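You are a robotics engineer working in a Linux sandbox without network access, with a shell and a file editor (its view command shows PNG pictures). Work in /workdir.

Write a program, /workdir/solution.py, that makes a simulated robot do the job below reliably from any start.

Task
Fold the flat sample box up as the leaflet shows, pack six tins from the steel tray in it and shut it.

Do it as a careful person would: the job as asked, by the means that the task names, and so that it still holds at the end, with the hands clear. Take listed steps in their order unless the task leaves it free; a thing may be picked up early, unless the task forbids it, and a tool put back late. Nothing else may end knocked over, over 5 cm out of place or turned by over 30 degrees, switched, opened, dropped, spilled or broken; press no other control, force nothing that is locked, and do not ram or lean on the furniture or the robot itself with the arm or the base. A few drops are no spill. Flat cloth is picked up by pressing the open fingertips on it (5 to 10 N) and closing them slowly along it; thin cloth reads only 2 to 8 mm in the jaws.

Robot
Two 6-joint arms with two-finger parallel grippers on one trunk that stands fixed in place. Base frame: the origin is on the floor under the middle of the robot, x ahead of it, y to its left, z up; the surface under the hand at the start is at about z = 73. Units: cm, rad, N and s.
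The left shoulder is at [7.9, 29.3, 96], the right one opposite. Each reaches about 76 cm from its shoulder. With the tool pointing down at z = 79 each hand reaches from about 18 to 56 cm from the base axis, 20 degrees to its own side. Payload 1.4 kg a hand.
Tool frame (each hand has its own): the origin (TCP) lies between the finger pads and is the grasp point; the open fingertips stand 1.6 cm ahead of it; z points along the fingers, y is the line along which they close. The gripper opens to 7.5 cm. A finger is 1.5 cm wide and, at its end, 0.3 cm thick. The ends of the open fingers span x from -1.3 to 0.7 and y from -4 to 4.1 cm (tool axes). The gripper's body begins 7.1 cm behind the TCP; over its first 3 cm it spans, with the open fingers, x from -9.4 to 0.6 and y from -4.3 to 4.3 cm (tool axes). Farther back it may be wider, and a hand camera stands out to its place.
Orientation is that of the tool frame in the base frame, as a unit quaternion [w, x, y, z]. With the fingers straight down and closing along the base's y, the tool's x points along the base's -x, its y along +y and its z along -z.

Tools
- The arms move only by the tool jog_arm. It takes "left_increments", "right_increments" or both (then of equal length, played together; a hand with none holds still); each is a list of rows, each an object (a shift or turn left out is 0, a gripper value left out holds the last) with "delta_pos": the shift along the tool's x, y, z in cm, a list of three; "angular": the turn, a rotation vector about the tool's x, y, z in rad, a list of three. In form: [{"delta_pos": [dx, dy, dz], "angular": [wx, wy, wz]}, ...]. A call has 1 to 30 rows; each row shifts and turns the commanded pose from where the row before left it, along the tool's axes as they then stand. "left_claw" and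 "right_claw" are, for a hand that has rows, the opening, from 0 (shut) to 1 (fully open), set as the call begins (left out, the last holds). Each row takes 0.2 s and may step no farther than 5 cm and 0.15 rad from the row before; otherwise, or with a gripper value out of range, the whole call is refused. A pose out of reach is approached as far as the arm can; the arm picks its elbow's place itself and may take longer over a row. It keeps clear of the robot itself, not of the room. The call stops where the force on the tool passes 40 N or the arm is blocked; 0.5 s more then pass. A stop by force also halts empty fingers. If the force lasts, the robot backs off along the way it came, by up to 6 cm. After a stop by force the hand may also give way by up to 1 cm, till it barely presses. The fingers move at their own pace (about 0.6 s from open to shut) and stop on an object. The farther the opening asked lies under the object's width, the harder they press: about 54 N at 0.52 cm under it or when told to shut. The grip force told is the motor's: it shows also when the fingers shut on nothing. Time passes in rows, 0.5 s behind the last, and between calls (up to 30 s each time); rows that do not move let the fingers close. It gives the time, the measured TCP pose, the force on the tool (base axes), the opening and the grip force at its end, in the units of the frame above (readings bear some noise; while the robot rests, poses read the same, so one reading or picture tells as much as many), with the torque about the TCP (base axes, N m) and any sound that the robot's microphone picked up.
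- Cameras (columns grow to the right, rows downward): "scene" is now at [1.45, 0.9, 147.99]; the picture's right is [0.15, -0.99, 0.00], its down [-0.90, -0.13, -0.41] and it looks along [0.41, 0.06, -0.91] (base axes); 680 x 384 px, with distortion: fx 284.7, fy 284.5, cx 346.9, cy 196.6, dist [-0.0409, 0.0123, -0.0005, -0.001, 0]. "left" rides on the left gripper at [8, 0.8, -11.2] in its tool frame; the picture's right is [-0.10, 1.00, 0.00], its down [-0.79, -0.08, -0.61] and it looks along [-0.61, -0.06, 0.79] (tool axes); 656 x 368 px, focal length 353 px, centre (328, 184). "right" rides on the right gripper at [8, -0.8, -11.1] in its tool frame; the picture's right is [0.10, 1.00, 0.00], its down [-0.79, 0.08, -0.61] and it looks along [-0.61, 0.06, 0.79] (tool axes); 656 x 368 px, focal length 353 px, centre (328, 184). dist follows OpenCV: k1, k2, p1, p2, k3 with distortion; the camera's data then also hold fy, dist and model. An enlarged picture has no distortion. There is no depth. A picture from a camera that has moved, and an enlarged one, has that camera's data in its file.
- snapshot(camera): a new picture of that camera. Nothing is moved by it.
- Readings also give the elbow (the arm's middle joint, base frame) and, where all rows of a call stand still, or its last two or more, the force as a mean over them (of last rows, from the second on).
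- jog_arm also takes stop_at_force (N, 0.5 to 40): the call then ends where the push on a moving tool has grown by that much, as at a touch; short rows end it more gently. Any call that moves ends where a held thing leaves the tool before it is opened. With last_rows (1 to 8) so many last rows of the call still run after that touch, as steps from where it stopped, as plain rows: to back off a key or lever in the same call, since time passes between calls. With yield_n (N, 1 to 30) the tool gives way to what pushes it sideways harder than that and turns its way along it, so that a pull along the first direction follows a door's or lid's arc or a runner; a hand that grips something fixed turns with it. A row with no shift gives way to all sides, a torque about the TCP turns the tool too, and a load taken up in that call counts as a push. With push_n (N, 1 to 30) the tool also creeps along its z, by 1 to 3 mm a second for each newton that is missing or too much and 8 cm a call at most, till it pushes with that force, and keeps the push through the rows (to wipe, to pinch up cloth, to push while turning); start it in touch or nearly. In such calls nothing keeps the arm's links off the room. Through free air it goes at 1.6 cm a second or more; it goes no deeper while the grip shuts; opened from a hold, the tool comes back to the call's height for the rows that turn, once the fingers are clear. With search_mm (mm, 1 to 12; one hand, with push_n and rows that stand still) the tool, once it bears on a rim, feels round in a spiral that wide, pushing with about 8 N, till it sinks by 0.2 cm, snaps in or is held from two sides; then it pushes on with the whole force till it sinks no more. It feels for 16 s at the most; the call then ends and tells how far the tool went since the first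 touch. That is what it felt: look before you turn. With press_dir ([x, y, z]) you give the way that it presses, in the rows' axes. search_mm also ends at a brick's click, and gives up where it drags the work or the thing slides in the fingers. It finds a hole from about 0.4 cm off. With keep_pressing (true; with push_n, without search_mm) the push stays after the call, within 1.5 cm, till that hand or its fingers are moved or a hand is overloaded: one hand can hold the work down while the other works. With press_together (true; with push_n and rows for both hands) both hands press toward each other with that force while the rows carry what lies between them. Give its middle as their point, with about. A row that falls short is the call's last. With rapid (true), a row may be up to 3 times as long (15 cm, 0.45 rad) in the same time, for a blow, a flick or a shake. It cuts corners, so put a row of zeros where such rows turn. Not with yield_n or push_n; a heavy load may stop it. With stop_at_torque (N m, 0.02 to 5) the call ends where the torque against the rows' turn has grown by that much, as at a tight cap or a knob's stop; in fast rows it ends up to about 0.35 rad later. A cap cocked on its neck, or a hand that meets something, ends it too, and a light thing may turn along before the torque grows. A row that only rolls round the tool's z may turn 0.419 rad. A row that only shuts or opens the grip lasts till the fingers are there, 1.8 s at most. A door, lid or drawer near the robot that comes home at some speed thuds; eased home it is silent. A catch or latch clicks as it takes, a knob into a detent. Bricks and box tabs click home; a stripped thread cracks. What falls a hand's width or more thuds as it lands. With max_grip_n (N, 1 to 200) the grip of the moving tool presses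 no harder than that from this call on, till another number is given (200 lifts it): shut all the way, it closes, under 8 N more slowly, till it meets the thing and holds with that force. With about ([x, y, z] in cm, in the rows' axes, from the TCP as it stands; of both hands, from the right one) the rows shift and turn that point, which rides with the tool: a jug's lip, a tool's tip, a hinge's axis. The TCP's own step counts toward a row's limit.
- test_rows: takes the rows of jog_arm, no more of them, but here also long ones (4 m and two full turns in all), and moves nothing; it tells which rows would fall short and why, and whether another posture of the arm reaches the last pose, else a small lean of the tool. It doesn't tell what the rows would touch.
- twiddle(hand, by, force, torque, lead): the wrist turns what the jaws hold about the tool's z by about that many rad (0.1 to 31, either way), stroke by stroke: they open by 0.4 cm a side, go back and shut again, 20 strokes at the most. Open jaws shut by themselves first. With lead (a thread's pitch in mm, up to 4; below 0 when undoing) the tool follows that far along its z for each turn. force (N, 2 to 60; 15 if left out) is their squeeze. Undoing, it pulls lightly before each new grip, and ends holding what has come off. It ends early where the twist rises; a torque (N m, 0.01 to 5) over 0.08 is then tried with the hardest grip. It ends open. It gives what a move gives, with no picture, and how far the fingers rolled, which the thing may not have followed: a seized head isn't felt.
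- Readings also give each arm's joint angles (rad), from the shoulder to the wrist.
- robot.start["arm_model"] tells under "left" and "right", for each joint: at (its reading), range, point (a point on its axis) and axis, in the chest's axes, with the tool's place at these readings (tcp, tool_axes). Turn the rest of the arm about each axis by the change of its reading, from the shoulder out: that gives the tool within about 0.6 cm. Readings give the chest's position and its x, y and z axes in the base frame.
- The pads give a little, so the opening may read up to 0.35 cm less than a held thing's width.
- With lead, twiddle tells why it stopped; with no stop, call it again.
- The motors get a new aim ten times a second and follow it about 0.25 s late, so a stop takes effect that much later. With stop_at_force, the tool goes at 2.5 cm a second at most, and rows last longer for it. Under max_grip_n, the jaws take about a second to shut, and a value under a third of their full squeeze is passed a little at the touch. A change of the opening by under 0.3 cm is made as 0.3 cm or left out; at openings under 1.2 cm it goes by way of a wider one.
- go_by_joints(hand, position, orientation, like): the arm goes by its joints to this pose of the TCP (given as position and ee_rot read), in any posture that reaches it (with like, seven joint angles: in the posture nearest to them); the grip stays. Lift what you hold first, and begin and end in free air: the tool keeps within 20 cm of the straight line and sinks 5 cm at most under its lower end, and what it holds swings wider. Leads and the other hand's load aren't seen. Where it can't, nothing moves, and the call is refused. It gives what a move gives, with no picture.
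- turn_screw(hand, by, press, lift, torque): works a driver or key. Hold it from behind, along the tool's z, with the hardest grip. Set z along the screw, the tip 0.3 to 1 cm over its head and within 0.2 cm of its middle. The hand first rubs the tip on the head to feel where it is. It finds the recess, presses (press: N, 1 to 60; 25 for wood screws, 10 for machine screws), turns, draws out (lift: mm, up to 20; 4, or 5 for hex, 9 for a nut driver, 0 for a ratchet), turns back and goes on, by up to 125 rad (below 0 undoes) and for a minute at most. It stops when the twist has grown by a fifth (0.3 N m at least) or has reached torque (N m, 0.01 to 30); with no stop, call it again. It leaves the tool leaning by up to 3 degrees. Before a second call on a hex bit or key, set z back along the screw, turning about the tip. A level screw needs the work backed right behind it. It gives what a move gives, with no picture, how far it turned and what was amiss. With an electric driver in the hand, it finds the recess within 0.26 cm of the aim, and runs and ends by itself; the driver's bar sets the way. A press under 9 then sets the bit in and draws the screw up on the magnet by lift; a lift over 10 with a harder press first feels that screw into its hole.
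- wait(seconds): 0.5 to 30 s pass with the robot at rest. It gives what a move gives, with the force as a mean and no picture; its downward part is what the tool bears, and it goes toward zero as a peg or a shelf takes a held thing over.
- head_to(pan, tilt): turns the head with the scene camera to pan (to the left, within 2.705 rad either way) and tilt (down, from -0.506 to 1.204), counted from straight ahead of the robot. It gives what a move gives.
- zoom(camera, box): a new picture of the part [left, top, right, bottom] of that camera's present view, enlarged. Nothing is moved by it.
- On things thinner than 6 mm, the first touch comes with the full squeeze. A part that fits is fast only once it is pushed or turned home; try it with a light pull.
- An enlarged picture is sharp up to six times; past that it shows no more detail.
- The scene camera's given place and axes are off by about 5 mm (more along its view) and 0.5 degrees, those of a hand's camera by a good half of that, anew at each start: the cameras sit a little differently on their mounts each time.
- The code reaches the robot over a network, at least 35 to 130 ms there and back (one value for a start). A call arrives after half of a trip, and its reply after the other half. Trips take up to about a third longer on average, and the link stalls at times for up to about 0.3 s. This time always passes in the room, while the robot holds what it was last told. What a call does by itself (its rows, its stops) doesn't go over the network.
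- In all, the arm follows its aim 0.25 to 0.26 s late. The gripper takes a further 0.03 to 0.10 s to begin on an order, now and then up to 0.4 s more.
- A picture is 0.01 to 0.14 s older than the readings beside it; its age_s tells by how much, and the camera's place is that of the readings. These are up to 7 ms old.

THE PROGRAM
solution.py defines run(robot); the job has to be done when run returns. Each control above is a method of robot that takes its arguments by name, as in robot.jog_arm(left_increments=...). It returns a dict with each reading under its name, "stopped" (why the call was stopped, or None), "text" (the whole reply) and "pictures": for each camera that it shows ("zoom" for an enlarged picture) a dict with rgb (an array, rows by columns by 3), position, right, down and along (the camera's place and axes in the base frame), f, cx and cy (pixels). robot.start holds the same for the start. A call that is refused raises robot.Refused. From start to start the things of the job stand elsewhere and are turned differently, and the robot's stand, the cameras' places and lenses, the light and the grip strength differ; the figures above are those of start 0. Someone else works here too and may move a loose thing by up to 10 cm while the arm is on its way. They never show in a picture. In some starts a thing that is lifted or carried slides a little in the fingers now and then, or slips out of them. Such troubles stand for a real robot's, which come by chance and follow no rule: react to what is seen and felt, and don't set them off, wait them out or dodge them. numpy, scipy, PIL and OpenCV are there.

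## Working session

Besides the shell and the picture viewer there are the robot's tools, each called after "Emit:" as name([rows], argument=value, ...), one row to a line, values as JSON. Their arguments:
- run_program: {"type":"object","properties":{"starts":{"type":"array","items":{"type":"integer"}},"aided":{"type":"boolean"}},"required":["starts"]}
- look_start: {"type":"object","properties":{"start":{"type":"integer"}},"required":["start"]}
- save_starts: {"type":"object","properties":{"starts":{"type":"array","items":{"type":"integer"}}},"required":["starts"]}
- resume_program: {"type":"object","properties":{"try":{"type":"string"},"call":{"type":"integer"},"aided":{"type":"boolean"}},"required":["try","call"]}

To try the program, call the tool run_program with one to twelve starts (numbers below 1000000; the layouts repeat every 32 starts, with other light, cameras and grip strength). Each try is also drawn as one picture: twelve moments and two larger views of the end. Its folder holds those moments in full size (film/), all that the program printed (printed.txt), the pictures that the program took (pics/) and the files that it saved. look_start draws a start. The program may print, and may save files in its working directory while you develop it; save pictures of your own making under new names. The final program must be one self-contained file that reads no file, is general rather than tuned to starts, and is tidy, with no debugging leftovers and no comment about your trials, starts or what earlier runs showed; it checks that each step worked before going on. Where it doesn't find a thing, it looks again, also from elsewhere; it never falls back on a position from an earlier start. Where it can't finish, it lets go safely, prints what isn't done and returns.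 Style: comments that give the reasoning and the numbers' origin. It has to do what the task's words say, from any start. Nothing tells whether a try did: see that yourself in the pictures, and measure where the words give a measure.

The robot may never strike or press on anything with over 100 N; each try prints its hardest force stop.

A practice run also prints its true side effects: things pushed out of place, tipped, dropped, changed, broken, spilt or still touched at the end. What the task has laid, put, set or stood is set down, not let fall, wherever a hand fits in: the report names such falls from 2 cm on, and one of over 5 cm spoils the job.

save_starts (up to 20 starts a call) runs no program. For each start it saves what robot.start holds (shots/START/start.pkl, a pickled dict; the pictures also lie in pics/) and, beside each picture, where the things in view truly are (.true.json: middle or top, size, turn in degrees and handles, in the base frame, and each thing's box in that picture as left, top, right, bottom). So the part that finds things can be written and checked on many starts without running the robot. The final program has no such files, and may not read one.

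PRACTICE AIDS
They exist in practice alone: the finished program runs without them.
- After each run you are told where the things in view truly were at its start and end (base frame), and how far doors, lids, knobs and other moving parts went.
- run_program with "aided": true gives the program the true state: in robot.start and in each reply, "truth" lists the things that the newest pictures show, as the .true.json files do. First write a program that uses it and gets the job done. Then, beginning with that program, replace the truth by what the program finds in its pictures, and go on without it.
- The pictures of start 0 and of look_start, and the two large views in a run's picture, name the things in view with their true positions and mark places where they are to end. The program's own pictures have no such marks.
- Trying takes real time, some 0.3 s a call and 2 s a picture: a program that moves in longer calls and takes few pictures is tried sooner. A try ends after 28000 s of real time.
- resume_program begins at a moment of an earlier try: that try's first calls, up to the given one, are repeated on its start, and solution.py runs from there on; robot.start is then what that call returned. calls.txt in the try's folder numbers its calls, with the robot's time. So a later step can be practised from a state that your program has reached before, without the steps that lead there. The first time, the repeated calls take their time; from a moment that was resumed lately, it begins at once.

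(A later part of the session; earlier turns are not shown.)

View /tmp/m.png

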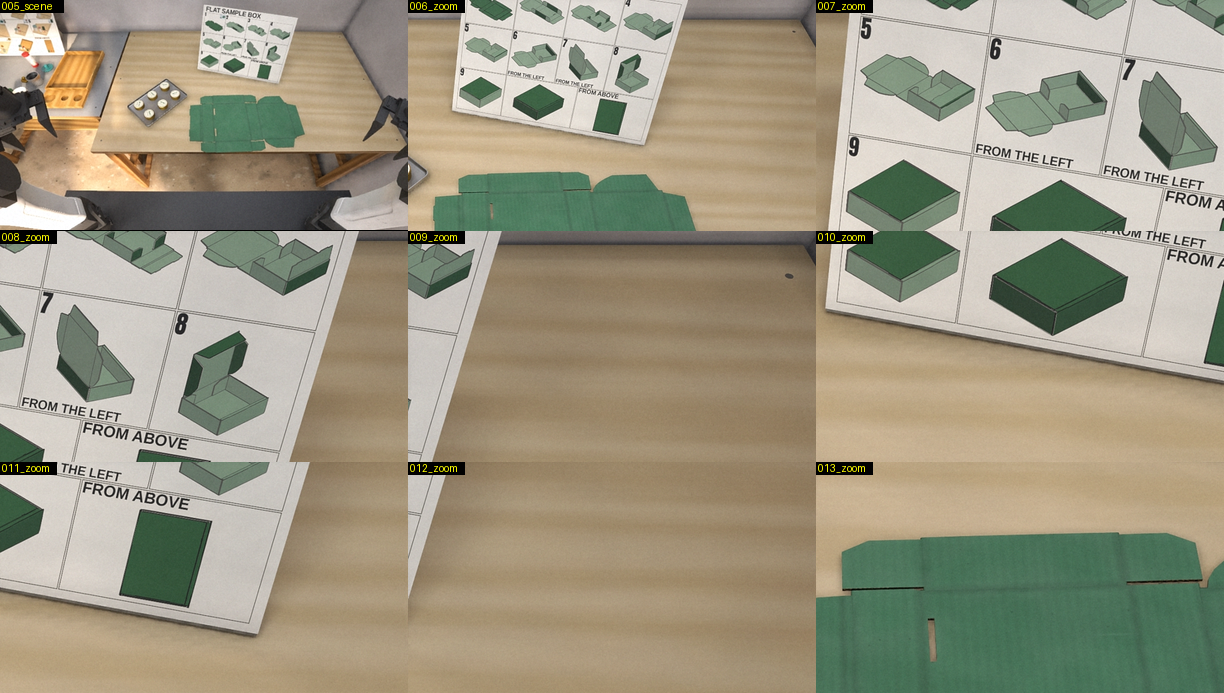

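```bash
cd /workdir; sed -n 1,400p dev/src/h_skills.py
```

```text
# ---------------------------------------------------------------- ways of handling card
YIELD, SET = 15.0, 0.6  # a crease keeps this share of what it was bent beyond so many degrees
STANDING = 45  # a side at a greater angle can be taken by its faces
FLAT = 12  # a panel lifted by fewer degrees has its edge within a centimetre of the table
STEEP = 42  # from this angle on its edge slides up a pad that pushes it


def rest_after(angle):
    return SET * max(angle - YIELD, 0)


def points_on(*panels):
    """Places for a fingertip on flat panels, 1.5 cm or more from their edges."""
    grid = np.array(list(product(np.arange(-7.5, 8, 2.5), [*np.arange(-29.8, 16, 2.5), INNER_END - 1.55])))
    points = np.vstack([grid[NET[name].outside(grid) < -1.5] for name in panels])
    return np.column_stack([points, np.full(len(points), CARD)])


SIDES = ("near", "far")
# The panels that are folded in the jaws: the length from crease to edge, the
# farthest that they are bent, and the places along the crease, the best first.
PINCHED = {"near": (4.97, 138, (0, 2.5, -2.5)), "far": (4.97, 138, (0, 2.5, -2.5)), "rim": (5.34, 98, (-2.7,)),
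           "near wing": (4.14, 172, (-21.3, -19.5, -23)), "far wing": (4.14, 172, (-21.3, -19.5, -23)), "flap": (4.2, 93, (0, 3, -3))}
DOUBLE_WALL = ("front", "rim", "inner", "near front ear", "far front ear")
WALL_HEIGHT = 5.3
WALL_TOP = np.array([[u, 7.3, WALL_HEIGHT] for u in (0, 3, -3, 6, -6)])  # places for a fingertip on it, once it is locked
# The back wall's and the lid's angles once the wings have entered; the wings' roots then hold the back wall against its ears.
SHUTTING = [(87, 65), (86, 70), (86, 75), (86, 80), (86, 84), (87, 93)]
SQUARE = dict.fromkeys(("near", "far", "near front ear", "far front ear"), 89)
# Rolling the inner wall down: the front wall's angle and the bend at its top. The wall stands after the first three.
ROLL = [(58, 62), (72, 70), (86, 62), (88, 80), (88, 100), (88, 120), (89, 140), (89, 158)]
SQUEEZED = np.array([0, 7.3, 2.0])  # where the fingertips shut on the double wall
INSIDE_V = 6.8  # the inner wall's face
TUCK_V = INSIDE_V - 1.2  # how far in the flap's edge is bent; the soft arm gives back half of that as the lid comes down
STRAIGHT = 30  # a flap that is bent by fewer degrees can't be tucked in
LID_LEVER = 8.5  # how far from its crease the lid is pushed


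def front_shape(front, bend, gripped=False):
    """The creases' angles for a bend at the front wall's top, which has two.

    Pinched, the weaker crease takes nearly all; a grip that clamps the inner one leaves it to the outer.
    """
    rim = max(bend - 14, 0.6 * bend) if gripped else min(0.88 * bend, 45 + 0.22 * bend)
    return {"front": front, "rim": rim, "inner": bend - rim}


def jaw_turn(out, lean, flip, skew):
    """Tool axes with the jaws closing across a crease; a positive lean points the fingers outward."""
    z = np.sin(rad(lean)) * out - np.cos(rad(lean)) * Z
    y = flip * (np.cos(rad(lean)) * out + np.sin(rad(lean)) * Z)
    return np.column_stack([np.cross(y, z), y, z]) @ rot(Y * rad(skew))


def pinch_states(rest, length, top):
    """One fold of a panel in the jaws: the anchor's distance from the crease, and two lists of (lean, opening, angle).

    The inner fingertip is pressed on the parent panel, the outer pad takes the
    panel's edge. First the hand leans, which lifts a low edge as it sticks to the
    pad. Then shutting lays a steep panel against the pad, and from there the
    outer fingertip can roll it down toward the anchor.
    """
    reach, height = length * np.cos(rad(rest)), length * np.sin(rad(rest))
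    back = min(OPEN - reach - (0.4 if rest < FLAT else 0.6), length + 0.9)
    first = -2.3 if rest < FLAT else 2.0  # a flat edge needs the outer tip down on the table
    leaning = [(first, back + reach, rest)]
    if rest < STEEP:
        for lean in np.linspace(first, 42 if FLAT <= rest < 28 else 30, 5)[1:]:
            slope = np.arcsin(min((height + 0.1 + back * np.sin(rad(lean))) / length, 0.9))
            leaning.append((lean, back * np.cos(rad(lean)) + length * np.cos(slope), lean + deg(slope)))
            if leaning[-1][2] > top:
                break
        if rest < 28 or top < lean + 90:
            return back, leaning, []
    else:
        # The jaws are quicker than the arm, so they never shut while the hand leans: that would ram the outer tip down.
        lean = np.clip(top - 90, first, 40 if back > 4.3 else 30)
        leaning += [(first + share * (lean - first), back + 0.5, 86 + 0.6 * share * lean) for share in (0.4, 0.7, 1)]
    shutting = [(lean, back * np.cos(rad(lean)) + CARD / 2, lean + 90)]
    if back > 4.3 and top > lean + 94:
        top = min(top, deg(np.arccos(max((0.1 - back) / length, -1))))
        for angle in np.linspace(lean + 90, top, 2 + int((top - lean - 90) / 14))[1:]:
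            across, up = rolled_tip(back, lean, angle)
            shutting.append((deg(np.arctan2(up, across)), np.hypot(up, across), angle))
    return back, leaning, shutting


def rolled_tip(back, lean, angle):
    """Where the outer fingertip is, seen from the anchor, when it has rolled the panel on from lying on the leaning pad."""
    lever = back * np.sin(rad(lean))
    return (back + lever * np.cos(rad(angle)) + CARD / 2 * np.sin(rad(angle)),
            lever * np.sin(rad(angle)) - CARD / 2 * (1 + np.cos(rad(angle))))


class Pinch:
    """The plan of one such fold."""

    def __init__(self, name, back, leaning, shutting, hand, along, flip, skew):
        self.name, self.back, self.leaning, self.shutting = name, back, leaning, shutting
        self.last_lean, _, self.top = (leaning + shutting)[-1]
        self.hand, self.along, self.flip, self.skew = hand, along, flip, skew

    def anchor(self, box):
        panel = NET[self.name]
        return apply(box, panel.pivot + self.along * np.abs(panel.axis) - self.back * panel.outward + CARD / 2 * Z)

    def pose(self, box, lean, opening, lift=0.0):
        turn = jaw_turn(box[:3, :3] @ NET[self.name].outward, lean, self.flip, self.skew)
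        corner = 0.05 - 0.65 * np.sign(self.skew)
        return frame(turn, self.anchor(box) + lift * Z - turn @ [corner, -self.flip * opening / 2, TIP])


class Push:
    """The plan of a push: the tool's poses and the push's directions in the box frame."""

    def __init__(self, merit, hand, poses, stages, normals):
        self.merit, self.hand, self.poses, self.stages, self.normals = merit, hand, poses, stages, normals


class Hands(Eyes):
    """The plans for handling the card, and how they are carried out."""

    def __init__(self, robot):
        super().__init__(robot)
        self.setbacks = 0  # how many attempts in a row have failed
        self.whim = np.zeros(6)  # a cost per radian of each joint, by which a step that keeps failing is done another way

    def choose(self, hand, poses, stages, cost, batch=250):
        """The best candidate by its cost and its room to spare: (merit, index), or None."""
        q, room = self.room.reach(hand, poses)
        cost = cost + 0.15 * np.abs(q[:, 0] - self.world.joints[hand]).max(1) + (q[:, 0] - MID_RANGE) @ self.whim
        order = [k for k in np.argsort(cost) if room[k].min() > 0.05]
        best = None
        for first in range(0, len(order), batch):
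            some = np.array(order[first:first + batch])
            if best and best[0] > 1 - cost[some[0]] - 0.3:
                break
            spare = self.room.spare(hand, poses[some], stages)
            merit = np.where(spare > 0, np.minimum(spare, 1) - cost[some], -np.inf)
            if np.isfinite(merit.max()):
                best = max(best or (-np.inf,), (merit.max(), some[merit.argmax()]))
        return best

    def angle(self, *names):
        return sum(self.world.angles()[name] for name in names)

    def folded(self, box, **changes):
        return panel_frames({**self.world.angles(), **changes}, box)

    def plan_pinch(self, box, name, rest):
        """The best way to fold a panel on from the angle at which it rests."""
        length, top, places = PINCHED[name]
        pair = ("rim", "inner") if name == "rim" else (name,)
        back, leaning, shutting = pinch_states(rest, length, top)
        touched = ("table", NET[name].parent, *(other for other in NET if CARRIED[name][list(NET).index(other)]))
        keys = [(leaning[0][0], OPEN, rest, lift) for lift in (length + 1.5, 0)] + [(*state, 0) for state in (leaning + shutting)[-max(3, len(shutting) + 1):]]
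        # Leaning back from the front wall's top, a finger only just fits between the front ears, and may brush them.
        stages = [Stage(opening, self.folded(box, **{part: angle / len(pair) for part in pair}),
                        touched + (DOUBLE_WALL if name == "rim" and lean > 5 else ())) for lean, opening, angle, _ in keys]
        best = None
        for hand in HANDS:
            plans = [Pinch(name, back, leaning, shutting, hand, along * flip if name == "rim" else along, flip, skew)
                     for along in places for flip in (1, -1) for skew in (0, 12, -12, 25, -25)]
            plans = [plan for plan in plans if plan.anchor(box)[0] > self.room.edge + 1.5]
            if plans:
                poses = np.array([[plan.pose(box, lean, opening, lift) for lean, opening, _, lift in keys] for plan in plans])
                cost = np.array([abs(plan.skew) / (12 if rest < FLAT else 30) + 0.03 * abs(plan.along - places[0]) for plan in plans])
                found = self.choose(hand, poses, stages, cost)
                if found and (best is None or found[0] > best[0]):
                    best = found[0], plans[found[1]]

    def pinch(self, plan, relief):
        """Carry out a fold in the jaws, pressing by so many newtons less than usual."""
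        hand, (first, width, rest), length = plan.hand, plan.leaning[0], PINCHED[plan.name][0]
        claw, press = hand + "_claw", plan.name in SIDES and plan.top > 130
        hover = length * np.sin(rad(rest)) + 1.5
        self.unhold(OTHER[hand])
        self.approach(hand, plan.pose(np.eye(4), first, OPEN, hover), OPEN)
        box = self.world.box()
        anchor, start = plan.anchor(box), plan.pose(box, first, OPEN)
        # The anchor holds by friction, about half of its load; a flat edge needs the most squeeze.
        force, squeeze = (26 if plan.name == "flap" else 22, 16) if rest < FLAT else (25, 9) if rest < STEEP else (22, 12)
        self.move(hand, [shifted(start, hover * Z), shifted(start, 0.6 * Z)], speed=7)
        inward = -box[:3, :3] @ NET[plan.name].outward
        # As the jaws first meet the edge, the load's reading leaps by up to 15 N; that must stay under the robot's stop at 40.
        light = (force if rest < FLAT else 20) - relief
        found = self.bear_down(hand, start, anchor, light, (inward, 2.0) if rest < FLAT else None) @ inverse(start)

        def pressing(lean, opening, load, beside=0.0):
            return self.command(hand, found @ plan.pose(box, lean, opening), -load * Z, anchor - beside * inward)

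        def bear(states, load, opening, grip, beside=0.0):
            """Go through leans and openings. The softness of the joints is only roughly known, so a load felt too high is cut."""
            nonlocal relief
            self.play({hand: [pressing(*state[:2], load - relief, beside) for state in states]}, 7, **{claw: opening / OPEN}, max_grip_n=grip)
            relief += np.clip(self.force(hand)[2] - max(load, 26), 0, 3)

        # The first touch passes the limit of force for a moment, so the opening is limited too, or the anchor would slide.
        narrowest = max(plan.back + 0.5, plan.leaning[-1][1] - 2.5)
        if rest < STEEP:
            for opening in (OPEN - 0.42, width - (0.9 if rest < FLAT else 0.45)):
                bear([(first, width - 0.2)] * 2, light + relief, opening, squeeze if rest < FLAT else 5)
        else:
            bear([(first, narrowest)] * 2, force, narrowest, squeeze)
        for states in (plan.leaning[1:],) if rest < STEEP else (plan.leaning[1:3], plan.leaning[3:]):
            bear(states, force, narrowest, squeeze)
        for lean, opening, angle in plan.shutting:
            bear([(lean, opening)] * 2, 24 if angle < 135 else 28, opening - 0.12, 20, 0.5)
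        # From 138 degrees a side's ears wedge on the card; the outer tip alone presses it on to about 150.
        for angle, tilt, load in ((150, 20, 20), (158, 12, 24), (166, 4, 26), (169, 2, 30)) if press else ():
            across, up = rolled_tip(plan.back, 40, angle)
            pose, goal = found @ plan.pose(box, tilt, opening), apply(found, anchor - across * inward + up * Z)
            pose = shifted(pose, goal - apply(pose, [0, plan.flip * opening / 2, TIP]))
            self.play({hand: [self.command(hand, pose, load * (0.15 * inward - Z), goal)] * 2}, 5)
            if self.force(hand)[2] > (30 if angle < 160 else 25):
                break
        # The jaws ease off before the anchor lets go, or the springing panel would drag the card along.
        # They are quicker than the arm, so opening under the full load, or all the way at once, would ram the lower tip down.
        lean, eased = 30 if press else plan.last_lean, min(self.world.opening[hand] + 1.2, OPEN)
        if press or self.force(hand)[2] > 22:
            self.play({hand: [pressing(lean, self.world.opening[hand], 12 if press else 16)]}, 10)
        self.play({hand: [pressing(lean - 4, eased, 8)]}, 25, **{claw: eased / OPEN})
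        self.play({hand: [pressing(min(lean, 20), OPEN, 5), pressing(4, OPEN, 4), pressing(4, OPEN, 0),
                          self.command(hand, plan.pose(box, 4, OPEN, length + 1.5))]}, 14, **{claw: 1.0})

    def plan_hold(self, box, hand, points, stages, touched=(), moves=()):
        """At which of these points (box frame) this hand can press, near the floor's middle and clear of the other hand's work."""
        away = np.linalg.norm(points[:, :2] * [2, 1], axis=1)
        points = apply(box, points)
        points, away = (a[points[:, 0] > self.room.edge + 2.5] for a in (points, away))
        turns = leanings((0, 15, 30, 42), 12, 8)  # leaning farther, the lower fingertip digs in and takes the card along
        tips = finger_edges(0)
        heights = turns[:, 2] @ tips.T
        bearing = heights < heights.min(1, keepdims=True) + 0.02
        lowest = bearing @ tips / bearing.sum(1, keepdims=True)
        turns, lowest = turns[lowest[:, 2] > 1.5], lowest[lowest[:, 2] > 1.5]
        down = frames_of(turns, points[:, None] - np.einsum("cij,cj->ci", turns, lowest)).reshape(-1, 4, 4)
        cost = np.arccos(-down[:, 2, 2].clip(-1, 1)) + 0.04 * np.repeat(away, len(turns))
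        poses = np.repeat(down[:, None], len(stages) + 1, 1)
        poses[:, 0, 2, 3] += 3
        poses[:, len(stages) + 1 - len(moves):, :3, 3] += np.reshape(moves, (-1, 3)) @ box[:3, :3].T
        lying = [name for name in NET if all(stage.frames[name][2, 2] > 0.999 for stage in stages)]
        found = self.choose(hand, poses, [Stage(0, stage.frames, ("table", "tin", *lying, *touched), stage.other) for stage in stages[:1] + stages], cost)
        return found and (found[0], inverse(box) @ down[found[1]])

    def hold(self, hand, place, force, drop=0.0):
        """Press on the card with shut fingers at a pose in the box frame, or so far below it, unless they do so already."""
        if hand in self.held and np.less(gap_between(self.held[hand], self.world.box() @ place), (1.2, 0.1)).all():
            return
        self.unhold(OTHER[hand])
        self.approach(hand, shifted(place, 3 * Z), 0)
        pose = self.world.box() @ place
        pose = shifted(pose, 0.5 * pose[:3, 2] * [1, 1, 0] - drop * Z)  # a leaning fingertip creeps back as it takes the load
        for _ in range(2):
            self.move(hand, shifted(pose, 0.5 * Z), speed=7)
            self.held[hand] = self.bear_down(hand, pose, apply(pose, TIP * Z), force)
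            stray = apply(self.world.tool(hand), TIP * Z) - apply(pose, TIP * Z)
            if stray[2] > -2:
                return
            # It has slipped off a wall's top, and tries again a little farther to the other side.
            del self.held[hand]
            self.move(hand, [self.world.tool(hand), shifted(pose, stray * [1, 1, 0] + 2 * Z), shifted(pose, 2 * Z)], speed=8)
            pose = shifted(pose, -0.5 * unit(stray * [1, 1, 0]))
        raise Trouble("the fingertips slip off the card")

    def following(self, box, name, point, shapes, turns, openings, sides=(1, -1), touched=(), care=0.03):
        """Fingertips come down beside a panel and follow its outer face through some shapes.

        Turns holds, for each candidate, the tool's orientation in each shape. Gives
        the candidates' poses, the stages, the pushes' directions, and a cost for
        meeting the panel with the finger's side rather than its tip.
        """
        frames = [self.folded(box, **shape) for shape in shapes]
        turns = np.broadcast_to(turns, (len(turns), len(shapes), 3, 3))
        poses, up = (np.stack(column, 1) for column in
                        zip(*(touching(turns[:, k], at[name], name, point, -1, openings[k], sides) for k, at in enumerate(frames))))
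        normals = [at[name][:3, 2] for at in frames]
        poses = np.concatenate([poses[:, :1], poses], 1)
        poses[:, :2, :3, 3] -= 1.2 * unit(normals[0] * [1, 1, 0])
        lowest = (poses[:, 1, 2, :3] @ finger_edges(openings[0]).T).min(1) + poses[:, 1, 2, 3] - TABLE_Z
        poses[:, :2, 2, 3] += np.maximum(0.35 - lowest, 0)[:, None] + [2, 0]
        poses[:, 0, :3, 3] -= 3.5 * poses[:, 0, :3, 2]
        cost = (care * up).sum(1) + np.maximum(0.35 - lowest, 0)
        stages = [Stage(opening, at, (name, *touched)) for opening, at in zip(openings, frames)]
        stages[0].touched += ("table",)
        return poses, [Stage(openings[0], frames[0]), *stages], [normals[0], *normals], cost

    def best_push(self, box, hand, poses, stages, normals, cost):
        found = self.choose(hand, poses, stages, cost)
        return found and Push(found[0], hand, inverse(box) @ poses[found[1]], stages, np.array(normals) @ box[:3, :3])

    def sweep(self, box, push):
        return np.array([arm_balls(push.hand, pose, arm_angles(push.hand, pose)[0], stage.opening)
                         for pose, stage in zip(box @ push.poses, push.stages)])

    def with_holder(self, box, pushes, points, touched=(), moves=()):
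        """The best of these pushes for which the other hand can hold the card: (push, the holder's pose)."""
        best, pushes = None, sorted(filter(None, pushes), key=lambda push: -push.merit)
        for push in (push for hand in HANDS for push in [push for push in pushes if push.hand == hand][:2]):
            sweep = self.sweep(box, push)
            still = len(sweep) - len(moves)
            stages = [Stage(0, push.stages[0].frames, other=sweep[:still]), *push.stages[still - 1:0:-2]]
            stages += [Stage(0, push.stages[k].frames, other=sweep[k - 1:k + 1]) for k in range(still, len(sweep))]
            found = self.plan_hold(box, OTHER[push.hand], points, stages, touched, moves)
            if found and (best is None or found[0] + push.merit > best[0]):
                best = found[0] + push.merit, (push, found[1])

    def gripping(self, box, name, way, points, shapes, opening, touched=()):
        """A hand comes from a direction (of the flat net), takes a panel by its faces and leads it through shapes.

        Points gives the grip's place for each of the hand's two ways round. The
        first shape is the present one, the last but one is passed on the way
        back, and in the last the jaws let go. Gives the best plan for each hand.
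        """
        options = [(flip, skew) for flip in (1, -1) for skew in (0, 12, -12, 24, -24)]
        grips = np.array([frame(axes(-way, flip * np.cross(Z, way)) @ rot(Y * rad(skew)), [*points[flip], CARD / 2])
                          for flip, skew in options])
        frames = [self.folded(box, **shape) for shape in shapes[:1] + shapes + shapes[-1:]]
        poses = np.stack([at[name] @ grips for at in frames], 1)
        poses[:, :2, :3, :3] = poses[:, 2:3, :3, :3]
        depth = ((NET[name].outline - points[1]) @ way[:2]).max()
        for k in (0, -1):
            poses[:, k, :3, 3] += (depth + 3.2) * frames[k][name][:3, :3] @ way
        stages = [Stage(width, at, (name, NET[name].parent, *touched))
                  for width, at in zip([opening] * 2 + [CARD] * (len(shapes) - 2) + [2.0] * 2, frames)]
        cost = np.array([abs(skew) / 30 + opening / 7 for _, skew in options])
        return [self.best_push(box, hand, poses, stages, [Z] * len(stages), cost) for hand in HANDS]

    def turn(self, plan, grip=30):
        hand = plan.hand
        self.approach(hand, plan.poses[0], plan.stages[0].opening)
        poses = self.world.box() @ plan.poses
        self.move(hand, poses[:2], speed=7)
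        self.steer({hand: poses[1]})  # the arm stops up to 0.5 cm short, and the grip must be deep enough to clamp a crease
        self.move(hand, [between(poses[1], poses[2], share) for share in (0.25, 0.5, 0.75, 1, 1)], opening=0, grip=grip)
        if self.world.opening[hand] < 0.1:
            self.set_jaws(hand, plan.stages[0].opening)  # the pads give by as much as the card is thick, so they may hold it after all
            raise Trouble("the jaws have missed the card")
        self.move(hand, poses[3:-3], speed=8)
        self.steer({hand: poses[-4]})
        self.move(hand, poses[-3:-1], speed=10)
        self.set_jaws(hand, plan.stages[-1].opening, rows=2)
        self.move(hand, poses[-1], speed=10)

    def plan_ear(self, box, name, top):
        """One hand takes an ear from above and turns it about its crease, while the other holds the card.

        A folded side is soft: a mere push on an ear leans it in by 14 degrees, and the
        ear's corner then jams on the card below. The grip keeps the side as it stands.
        To spare the wrist's roll, the open jaws may come down turned ahead of the ear.
        """
        angles, side = self.world.angles(), NET[name].parent
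        signs, after = np.sign(NET[name].outline[0]), rest_after(top) - 8
        # With the fingers' slanted edges toward the crease, the grip lies farther out on the ear.
        points = {flip: signs * (13.5, EAR_V + 3.6 + 0.9 * flip * signs.prod()) for flip in (1, -1)}
        for stand in sorted({np.clip(angles[side], 79, 84), 84, 86}):  # a far side that leans less is nearer to the arm
            plans = []
            for lead in (0, 18, 36):
                shapes = [{}] + [{side: stand, name: angle} for angle in np.linspace(angles[name] + lead, top, 7)]
                shapes += [{side: 86, name: (top + after) / 2}, {side: 86, name: after}]
                plans += self.gripping(box, name, signs[0] * X, points, shapes, 2.6 + lead / 18)
            plan = self.with_holder(box, plans, points_on("inner", "front", "lid", "back", "floor"))
            if plan:
                return plan
        return None

    def plan_flatten(self, box, name):
        """Shut fingers push a back ear round till it lies on its side, which the locked front wall now holds.

        The rising back wall meets an ear's lower edge, and below 85 degrees it
        does so within the friction's cone. No grip turns an ear far enough for that.
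        """
        signs, rest = np.sign(NET[name].outline[0]), self.world.angles()[name]
        shapes = [{}] + [{name: angle} for angle in (*np.linspace(rest + 15, 176, 5), 135, 95, 75)]
        shares = np.interp([rest] + [shape[name] for shape in shapes[1:]], (rest, 176), (0, 1))
        options = [(first, last, lean, flip, skew) for first, last in ((90, 180), (105, 165), (120, 150), (90, 135), (135, 180))
                   for lean in (20, 8) for flip in (1, -1) for skew in (0, 15, -15, 30, -30)]
        turns = np.array([[jaw_turn(box[:3, :3] @ rot(Z * rad(first + share * (last - first)) * signs.prod()) @ (-signs[0] * X), lean, flip, skew)
                           for share in shares] for first, last, lean, flip, skew in options])
        poses, stages, normals, cost = self.following(box, name, signs * (13, 10.9), shapes, turns, [0] * len(shapes), touched=(NET[name].parent,))
        cost += np.array([abs(skew) / 70 + (90 - last + first) / 150 for first, last, _, _, skew in options])
        pushes = [self.best_push(box, hand, poses, stages, normals[:-3], cost) for hand in HANDS]
        return self.with_holder(box, pushes, WALL_TOP, DOUBLE_WALL)

    def plan_bend(self, box, top):
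        """One hand takes the inner wall and bends it over, while the table bears the foot of the leaning front wall."""
        front, rest = self.angle("front"), self.angle("rim", "inner")
        low, after = min(front, 27), rest_after(top - YIELD)
        course = list(zip(np.linspace(front, low, 6), np.linspace(rest, top, 6))) + [(low + 10, (top + after) / 2), (44, after)]
        points = {flip: (-2 * flip, RIM_V - 0.2 + TIP) for flip in (1, -1)}
        plans = self.gripping(box, "inner", Y, points, [{}] + [front_shape(*step, gripped=True) for step in course], 3.0, DOUBLE_WALL)
        return max(filter(None, plans), key=lambda plan: plan.merit, default=None)

    def plan_scoop(self, box):
        """Shut fingers go under the inner wall's lifted edge and push the front wall upright by it.
```

```bash
cd /workdir; sed -n 400,740p dev/src/h_skills.py
```

```text
        The front crease has the longest lever, so it yields while the others only spring by 30 degrees.
        """
        front, rest = self.angle("front"), self.angle("rim", "inner")
        rising = [(angle, rest + 27) for angle in np.linspace(front + 8, 88, 5)]
        shapes = [{}] + [front_shape(*step) for step in rising + [(66, rest + 12), (40, rest - 4)]]
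        options = [(first, last, flip, skew) for first in (-35, -45) for last in (-25, -35, -45) for flip in (1, -1) for skew in (0, 12, -12, 22, -22)]
        turns = np.array([[jaw_turn(box[:3, 1], first + share * (last - first), flip, skew) for share in (0, 0, 0.25, 0.5, 0.75, 1, 1, 1)]
                          for first, last, flip, skew in options])
        poses, stages, normals, cost = self.following(box, "inner", (0, 16.7), shapes, turns, [0] * len(shapes), touched=("rim", "front"))
        cost += np.array([abs(skew) / 70 for *_, skew in options])
        # The edge is little over a centimetre up, so the tips go in along the table before they rise.
        poses, stages = np.insert(poses, 2, frame(p=-1.5 * box[:3, 1]) @ poses[:, 1], 1), [*stages[:2], *stages[1:]]
        return self.with_holder(box, [self.best_push(box, hand, poses, stages, normals[:1] + normals[:-2], cost) for hand in HANDS], points_on("floor"))

    def plan_roll(self, box):
        """Open jaws go astride the front wall: the outer fingertip stands it up, then the inner one takes the inner wall down.

        The ears stand a little proud. They would stick to an inner wall that met them
        while the front wall still rose, and be dragged inward till they block the fold.
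        """
        rest = self.angle("rim", "inner")
        shapes = [{}] + [front_shape(front, max(bend, rest + 3)) for front, bend in ROLL]
        for shape in shapes[-4:]:  # by then the wall's top has pressed the ears down
            shape.update(SQUARE)
        shares = np.interp([rest] + [shape["rim"] + shape["inner"] for shape in shapes[1:]], (70, 80, 120, 158), (1, 0.78, 0.47, 0))
        skews, done = (0, 12, -12, 22, -22, 29, -29), self.folded(box, **front_shape(90, 180), **SQUARE)
        pushes = []
        for first, last, flip in product((-45, -37), (0, -7), (1, -1)):
            leans = last + shares * (first - last)
            openings = [self.span(shape, lean) for shape, lean in zip(shapes[2:], leans[2:])]
            openings = [openings[0] + 0.6] * 2 + openings
            turns = np.array([[jaw_turn(box[:3, 1], lean, flip, skew) for lean in leans] for skew in skews])
            poses, stages, normals, _ = self.following(box, "inner", (0, 16.7), shapes, turns, openings, (-flip,), DOUBLE_WALL)
            upright = turns[:, -1]
            shut = frames_of(upright, apply(box, SQUEEZED) - TIP * upright[..., 2])
            drawn = frames_of(upright, shut[:, :3, 3] - 5.5 * upright[..., 2])
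            poses = np.concatenate([poses, shut[:, None], drawn[:, None]], 1)
            stages += [Stage(1, done, DOUBLE_WALL), Stage(OPEN, done, DOUBLE_WALL)]
            cost = (first + 45) / 30 + abs(last) / 25 + np.abs(skews) / 70
            pushes += [self.best_push(box, hand, poses, stages, normals, cost) for hand in HANDS]
        return self.with_holder(box, pushes, points_on("floor"))

    def span(self, shape, lean):
        """The opening at which the outer fingertip touches the front wall, while the inner one bears on the inner wall."""
        frames = self.folded(np.eye(4), **shape)
        across, normal = jaw_turn(Y, lean, 1, 0)[:, 1], frames["front"][:3, 2]
        return (apply(frames["front"], WALL_V * Y) - apply(frames["inner"], [0, 16.7, -0.15])) @ normal / (across @ normal)

    def plan_squeeze(self, box):
        """Jaws come down astride the double wall, upright, and can rock till they point outward."""
        options = [(along, flip, skew) for along in (0, 2, -2) for flip in (1, -1) for skew in (0, 12, -12, 22, -22)]
        turns = np.array([[jaw_turn(box[:3, 1], lean, flip, skew) for lean in (0, 0, 14, 0)] for _, flip, skew in options])
        points = apply(box, [SQUEEZED + along * X for along, _, _ in options])
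        poses = frames_of(turns, points[:, None] - (TIP + np.array([[5.5], [0], [0], [5.5]])) * turns[..., 2])
        stages = [Stage(opening, self.folded(box), DOUBLE_WALL) for opening in (4, 4, 2, OPEN)]
        cost = np.array([abs(along) / 10 + abs(skew) / 50 for along, _, skew in options])
        plans = [self.best_push(box, hand, poses, stages, [Z], cost) for hand in HANDS]
        return max(filter(None, plans), key=lambda plan: plan.merit, default=None)

    def tin_tops(self):
        """Places to hold the packed box while its back rises: a hand on the front wall would let it tip."""
        return np.array(self.room.packed) + TIN_HEIGHT / 2 * Z

    def plan_lift(self, box):
        """One hand takes the lid by its flap and raises the back wall by it.

        The flap is sprung to stay about upright, since the arm can't follow it as it leans.
        """
        course = [(0, 0, 77), (10, 9, 58), (25, 11, 48), (45, 11, 42), (65, 11, 33), (80, 11, 27), (91, 11, 22), (66, 5, 36), (40, -1, 48)]
        now = [self.angle(name) for name in ("back", "lid", "flap")]
        if now[2] < STRAIGHT:  # it is first creased again, by laying the lid back
            course = [*np.linspace(now, (0, 0, 100), 5)[1:], *course]
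        else:
            course = [step for step in course if step[0] > min(now[0], 30) - 8]
        shapes = [{}] + [dict(zip(("back", "lid", "flap"), step)) for step in course]
        plans = self.gripping(box, "flap", -Y, dict.fromkeys((1, -1), (0, -30.3)), shapes, 3.4)
        for plan in filter(None, plans):  # the chain of panels is kept taut, or it would buckle at the lid's crease
            plan.poses[3:-2, :3, 3] += 0.6 * unit((plan.poses[3:-2, :3, 3] - NET["back"].pivot) * [0, 1, 1])
        return self.with_holder(box, plans, self.tin_tops())

    def lid_pushes(self, box, place, course):
        """Shut fingers push the lid, at a place along and from its crease, through a course of the back wall's and the lid's angles."""
        shapes = [{}] + [{"back": back, "lid": lid} for back, lid in course]
        shares = np.interp([0] + [back + lid for back, lid in course], (100, 170), (0, 1))
        options = [(first, flip, skew) for first in (45, 52, 37) for flip in (1, -1) for skew in (0, 15, -15, 30, -30)]
        turns = np.array([[jaw_turn(box[:3, 1], first + share * (30 - first), flip, skew) for share in shares] for first, flip, skew in options])
        poses, stages, normals, cost = self.following(box, "lid", (place[0], -RIM_V - place[1]), shapes, turns, [0] * len(shapes), touched=("flap",), care=0.01)
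        cost += np.array([abs(skew) / 70 + abs(45 - first) / 30 for first, _, skew in options])
        return [self.best_push(box, hand, poses, stages, normals, cost) for hand in HANDS]

    def plan_close(self, box):
        """One hand pushes the lid shut; the other holds the front wall till the wings have entered, and then tucks the flap in."""
        angles = self.world.angles()
        course = [(angles["back"] + share * (89 - angles["back"]), max(lid, angles["lid"])) for share, lid in ((0.33, 5), (0.66, 11), (1, 17), (1, 35), (1, 50))]
        best = None
        for along in (-2.5, 0):
            for push in filter(None, self.lid_pushes(box, (along, LID_LEVER), course + SHUTTING)):
                first = Push(push.merit, push.hand, push.poses[:-len(SHUTTING)], push.stages[:-len(SHUTTING)], None)
                held, tuck = self.with_holder(box, [first], WALL_TOP, DOUBLE_WALL), self.plan_tuck(box, push, along)
                if held and tuck and (best is None or push.merit + tuck.merit > best[0]):
                    best = push.merit + tuck.merit, (push, held[1], tuck)

    def plan_tuck(self, box, push, middle):
        """The flat of an upright finger bends the flap in by its edge, and guides it down behind the front wall.

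        Only the flap's spring and its rubbing on that wall keep the lid shut, so it is bent no farther than it must be.
        """
        def edge(back, lid, flap):
            return apply(self.folded(np.eye(4), back=back, lid=lid, flap=flap)["flap"], [0, FLAP_END, 0])

        flaps = np.arange(self.world.angles()["flap"], 120)
        tucked = [flaps[np.argmax([edge(*step, flap)[1] < TUCK_V for flap in flaps])] for step in SHUTTING]
        steps = [(0, flaps[0])] * 2 + [(0, flaps[0] + share * (tucked[0] - flaps[0])) for share in (0.3, 0.6, 0.8, 1)] + list(enumerate(tucked))[1:]
        points = np.array([edge(*SHUTTING[k], flap) for k, flap in steps])
        points[:2] = points[2] * [1, 0, 1] + np.outer(points[0, 1] + np.array([3.5, 1.0]), Y)
        points[:, 2] = np.maximum(points[:, 2], WALL_HEIGHT + 2.1)
        points[-2:] += [[0, 2.5, 0.5], [0, 4, 3]]
        options = [(along, lean, flip, skew) for along in (0, 2.5, -2.5, 5, -5) for lean in (-10, -17) for flip in (1, -1) for skew in (0, 15, -15, 30, -30)]
        poses = []
        for along, lean, flip, skew in options:
            turn = jaw_turn(Y, lean, flip, skew)
            poses.append(box @ frames_of(turn, points + along * X - turn @ [0, -0.5 * flip, TIP - 1.5]))
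        sweep = self.sweep(box, push)[-len(SHUTTING):]
        stages = [Stage(0, self.folded(box, back=SHUTTING[k][0], lid=SHUTTING[k][1], flap=flap), ("flap", "lid"), sweep[k]) for k, flap in steps]
        cost = np.array([abs(along - middle) / 10 + abs(lean + 10) / 25 + abs(skew) / 60 for along, lean, _, skew in options])
        return self.best_push(box, OTHER[push.hand], np.array(poses), stages, [-box[:3, 1]] * len(stages), cost)

    def lead(self, push, steps, most=27):
        """Take a push through some of its steps, pressing down with no more than so many newtons."""
        hand, box = push.hand, self.world.box()
        for k in steps:
            pose, normal = box @ push.poses[k], box[:3, :3] @ push.normals[k]
            for _ in range(2):
                self.steer({hand: pose}, **{hand + "_claw": push.stages[k].opening / OPEN}, max_grip_n=30)
                if self.force(hand)[2] > most:
                    raise Jam("the card has jammed")
                lag = (apply(pose, TIP * Z) - apply(self.world.tool(hand), TIP * Z)) @ normal
                if lag < (0.35 if k == steps[-1] else 0.6):
                    break

    def push(self, push, last=None):
        """Run a push up to its last pose under load, or up to the one before last."""
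        hand = push.hand
        self.approach(hand, push.poses[0], push.stages[0].opening)
        poses = self.world.box() @ push.poses
        self.move(hand, poses[:2], speed=7)
        self.lead(push, range(len(push.normals))[2:last])
        return poses

    def roll(self, push):
        """Roll the inner wall down, then shut the jaws on the double wall so that its tabs reach their slots."""
        hand = push.hand
        _, _, _, _, eased, *_, shut, drawn = self.push(push, 5)
        # The descending top may drag the ears inward. Eased off, they spring part of the way back.
        for most in np.array([11, 14, 18]) + 4 * min(self.setbacks, 2):
            with suppress(Jam):
                self.lead(push, range(5, len(push.normals)), most)
                break
            self.move(hand, eased, speed=7, opening=push.stages[4].opening)
        else:
            raise Jam("the ears block the inner wall")
        self.steer({hand: shut}, **{hand + "_claw": 2 / OPEN})
        self.move(hand, [shut] * 5, speed=5, opening=0, grip=200)
        self.ratchet(hand, turn_about(apply(shut, TIP * Z), rad(-17) * self.world.box()[:3, 0]) @ shut, shut)
        self.unhold(OTHER[hand])  # the box now turns square to the pads
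        self.set_jaws(hand, OPEN)  # wide, or a wall that springs open would cling between the fingers
        self.move(hand, drawn, speed=8)

    def ratchet(self, hand, back, ahead):
        """Rock the shut jaws on the double wall, which shears its inner half down, till both tabs have clicked.

        They rock back open, unless the wall is still too thick: then the tabs drag on the floor, and that lifts them.
        """
        for _ in range(3):
            if self.clicks >= 2:
                return
            self.move(hand, [self.here(hand)] * 2 + [back], speed=5, opening=2.4 if self.world.opening[hand] < 1.1 else 0, grip=200)
            self.move(hand, [back] * 4, speed=5, opening=0, grip=200)
            self.move(hand, [ahead] * 2, speed=4, push=-12 * Z)
            self.move(hand, ahead, speed=4)

    def squeeze(self, plan):
        """Work the tabs of a wall that is doubled already into their slots."""
        hand = plan.hand
        self.unhold(OTHER[hand])
        self.approach(hand, plan.poses[0], plan.stages[0].opening)
        above, upright, leaning, drawn = self.world.box() @ plan.poses
        self.move(hand, [above, upright], speed=7)
        for _ in range(3):
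            self.move(hand, [upright] * 5, speed=5, opening=0, grip=200)
            self.move(hand, [leaning] * 2, speed=4, push=-14 * Z)
            self.move(hand, [leaning] * 3 + [upright], speed=5, opening=2.6)
            if self.clicks >= 2:
                break
        self.set_jaws(hand, OPEN)
        self.move(hand, drawn, speed=8)

    def plan_press(self, box, points, touched):
        """A hand and its pose to press on one of these points (box frame)."""
        found = {hand: self.plan_hold(box, hand, points, [Stage(0, self.folded(box))], touched) for hand in HANDS}
        return max(((plan[0], hand, plan[1]) for hand, plan in found.items() if plan), key=lambda plan: plan[0], default=(0,))[1:]

    def press(self, hand, place, forces, drop=0.0):
        self.hold(hand, place, forces[0], drop)
        for force in forces[1:]:
            self.move(hand, [self.held[hand]] * 2, speed=4, push=-force * Z)
        self.unhold(hand)

    def close(self, push, tuck):
        """With the front wall held, push the lid over. The holder then lets go, and tucks the flap in as the lid comes down."""
        hand, other, first = push.hand, tuck.hand, len(push.poses) - len(SHUTTING)
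        self.push(push, first)
        held, box = self.held.pop(other), self.world.box()
        rise = TABLE_Z + WALL_HEIGHT + 1.4 - apply(held, TIP * Z)[2]  # a fingertip that has slipped inside would hook the wall
        self.move(other, [shifted(held, box[:3, :3] @ way) for way in ([0, 0, 0], [0, 0.4, rise], [0, 1, rise], [0, 6, rise + 0.6])], speed=8)
        self.lead(push, [first])
        shapes = [{"back": back, "lid": lid} for back, lid in ((89, 59), (90, 53), (84, 66))]  # the wings' roots hold it a little short
        self.world = self.world.supposing(shapes[0])
        self.travel(other, box @ tuck.poses[0])
        self.check(other, shapes)
        box = self.world.box()
        # The flap is in only for the lid's last 15 degrees, so the rest of the push is reckoned from where the lid is seen to stand.
        short = np.clip(sum(SHUTTING[0]) - self.angle("back", "lid"), -3, 10)
        push.poses[first:, :3, 3] += (inverse(box) @ self.world.tool(hand) - push.poses[first])[:3, 3] + LID_LEVER * rad(short) * push.normals[first:]
        self.lead(push, [first])
        self.move(other, box @ tuck.poses[1], speed=6)
        self.lead(tuck, range(2, 6))
        for k in (1, 2, 3):
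            self.steer({hand: box @ push.poses[first + k], other: box @ tuck.poses[5 + k]}, speed=5)
            if apply(inverse(box) @ self.world.tool(other), TIP * Z)[1] > INSIDE_V + 0.1:
                raise Jam("the flap has come down on the wall and pushes the finger out")
        self.lead(push, [first + 3, first + 4])
        self.move(other, box @ tuck.poses[-2:], speed=7)
        self.lead(push, [first + 5])
        down = box @ push.poses[-1]
        self.move(hand, [down, shifted(down, 3 * Z)], speed=4)
        self.move(hand, shifted(down, 12 * Z - 5 * box[:3, 1]), speed=8)

    def plan_drag(self, box, goal):
        """Shut fingers press on the floor panel and draw the flat box along: it slides more easily on the table than under them."""
        way, shares = (goal[:3, 3] - box[:3, 3]) @ box[:3, :3], (0.33, 0.66, 1)
        stages = [Stage(0, self.folded(between(box, goal, share))) for share in (0, *shares)]
        points = points_on("floor")
        points = points[np.minimum(apply(box, points), apply(goal, points))[:, 0] > self.room.edge + 3]
        found = {hand: self.plan_hold(box, hand, points, stages, moves=np.outer(shares, way)) for hand in HANDS if len(points)}
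        return max(((plan[0], hand, plan[1]) for hand, plan in found.items() if plan), key=lambda plan: plan[0], default=(0,))[1:]

    def drag(self, hand, place, goal):
        self.hold(hand, place, 12)
        way = goal[:3, 3] - self.world.box()[:3, 3]
        steps = 1 + int(np.linalg.norm(way) / 4)
        for _ in range(steps):  # the push is kept by feel; the arm gives about a centimetre to 12 N
            self.held[hand] = shifted(self.held[hand], way / steps + np.clip((self.force(hand)[2] - 13) / 12, -0.3, 0.3) * Z)
            self.move(hand, self.held[hand], speed=6, push=4 * unit(way) - 12 * Z)

    def plan_slide(self, box, goal):
        """A hand takes a standing side by its faces and slides the box to the goal. The grip may lean the side in a little."""
        angles, frames, best = self.world.angles(), self.folded(np.eye(4)), None
        course = [between(box, goal, share) for share in np.linspace(0, 1, 7)]
        for name in [name for name in SIDES if angles[name] > STANDING]:
            out, middle = frames[name][:3, :3] @ NET[name].outward, NET[name].pivot + 3.6 * NET[name].outward
            options = [(along, lean, flip, skew) for along in (0, 3, -3) for lean in (0, 10, 18) for flip in (1, -1) for skew in (0, 20, -20, 35, -35)]
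            grips = np.array([frame(rot(rad(lean) * NET[name].axis) @ axes(-out, flip * Y) @ rot(Y * rad(skew)), apply(frames[name], middle + along * Y))
                              for along, lean, flip, skew in options])
            drawn = frame(p=4.5 * out) @ grips
            poses = np.stack([box @ drawn, *(at @ grips for at in course), goal @ drawn], 1)
            stages = [Stage(3.5, self.folded(at), (name,)) for at in (box, *course, goal)]
            cost = np.array([abs(along) / 20 + lean / 12 + abs(skew) / 50 for along, lean, _, skew in options])
            for hand in HANDS:
                found = self.choose(hand, poses, stages, cost)
                if found and (best is None or found[0] > best[0]):
                    best = found[0], (hand, (grips[found[1]], drawn[found[1]]))

    def slide(self, hand, places, goal):
        grip, drawn = places
        self.unhold(OTHER[hand])
        self.approach(hand, drawn, 3.5)
        box = self.world.box()
        self.move(hand, [box @ drawn, box @ grip], speed=7)
        self.set_jaws(hand, 0, 25, rows=5)
        self.move(hand, [between(box, goal, share) @ grip for share in np.linspace(0, 1, 7)[1:]], speed=7)
        self.set_jaws(hand, 3.5)
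        self.move(hand, goal @ drawn, speed=8)

    def shift_box(self, suits, count=150, settle=False):
        """Take the box to the first of so many places that suits. With settle it is left alone if it lies about as well already."""
        box, upright = self.world.box(), max(self.world.angles()[name] for name in SIDES) > STANDING
        plan, move = (self.plan_slide, self.slide) if upright else (self.plan_drag, self.drag)
        yaws = [deg(yaw_of(box)), *(np.arange(-15, 37, 7) if upright else ())]  # a drag can't turn it
        goals = (goal for goal in self.room.places(yaws) if self.room.margin(self.folded(goal)) > 1.2)
        least = min(self.room.margin(self.folded(box)), 0) - 0.3
        for goal in islice(goals, count):
            if np.less(gap_between(box, goal), (2.5, rad(7)) if settle else (1, rad(2))).all():
                if settle and suits(box):
                    break
            elif all(self.room.margin(self.folded(between(box, goal, share))) > least for share in (0.2, 0.4, 0.6, 0.8)):
                way = suits(goal) and plan(box, goal)
                if way:
                    move(*way, goal)
                    self.world.put_box(goal, 1.5)
                    self.survey()
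                    return True
        return False

    def let_go(self):
        """After a mishap: ease off, open the jaws and draw back along the fingers.

        From a grip on a panel and among the tins they open only a little, so as to push nothing aside.
        """
        for hand in sorted(set(HANDS) - set(self.carrying), key=lambda hand: hand in self.held):
            tool, opening = self.world.tool(hand), self.world.opening[hand]
            self.held.pop(hand, None)
            if gap_between(tool, PARKED[hand])[0] > 5:
                with suppress(Trouble):
                    self.move(hand, [tool] * 3, opening=0 if opening < 0.05 else opening + 1.6 if self.room.packed or opening < 0.5 else OPEN)
                with suppress(Trouble):
                    self.draw_back(hand, tool)

    def arrange(self, planner):
        """A plan for a step. Where the box lies badly for it, it is first moved to a better place.

        Failing that, the hands may pass closer to the card, which gives way if they brush it.
        """
        # The work may have drawn it too near the table's edge. And a step that keeps failing is tried elsewhere.
        if self.room.margin(self.world.frames()) < -1 or self.setbacks in (2, 4, 6):
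            self.shift_box(planner, 40)
        try:
            for self.room.leniency, count in ((0, 100), (0, 100), (0.4, 100), (0.8, 400), (0.8, 0)):
                plan = planner(self.world.box())
                if plan:
                    return plan
                self.shift_box(planner, count)
        finally:
            self.room.leniency = 0
        raise Trouble("the hands can't reach the box for this")
```

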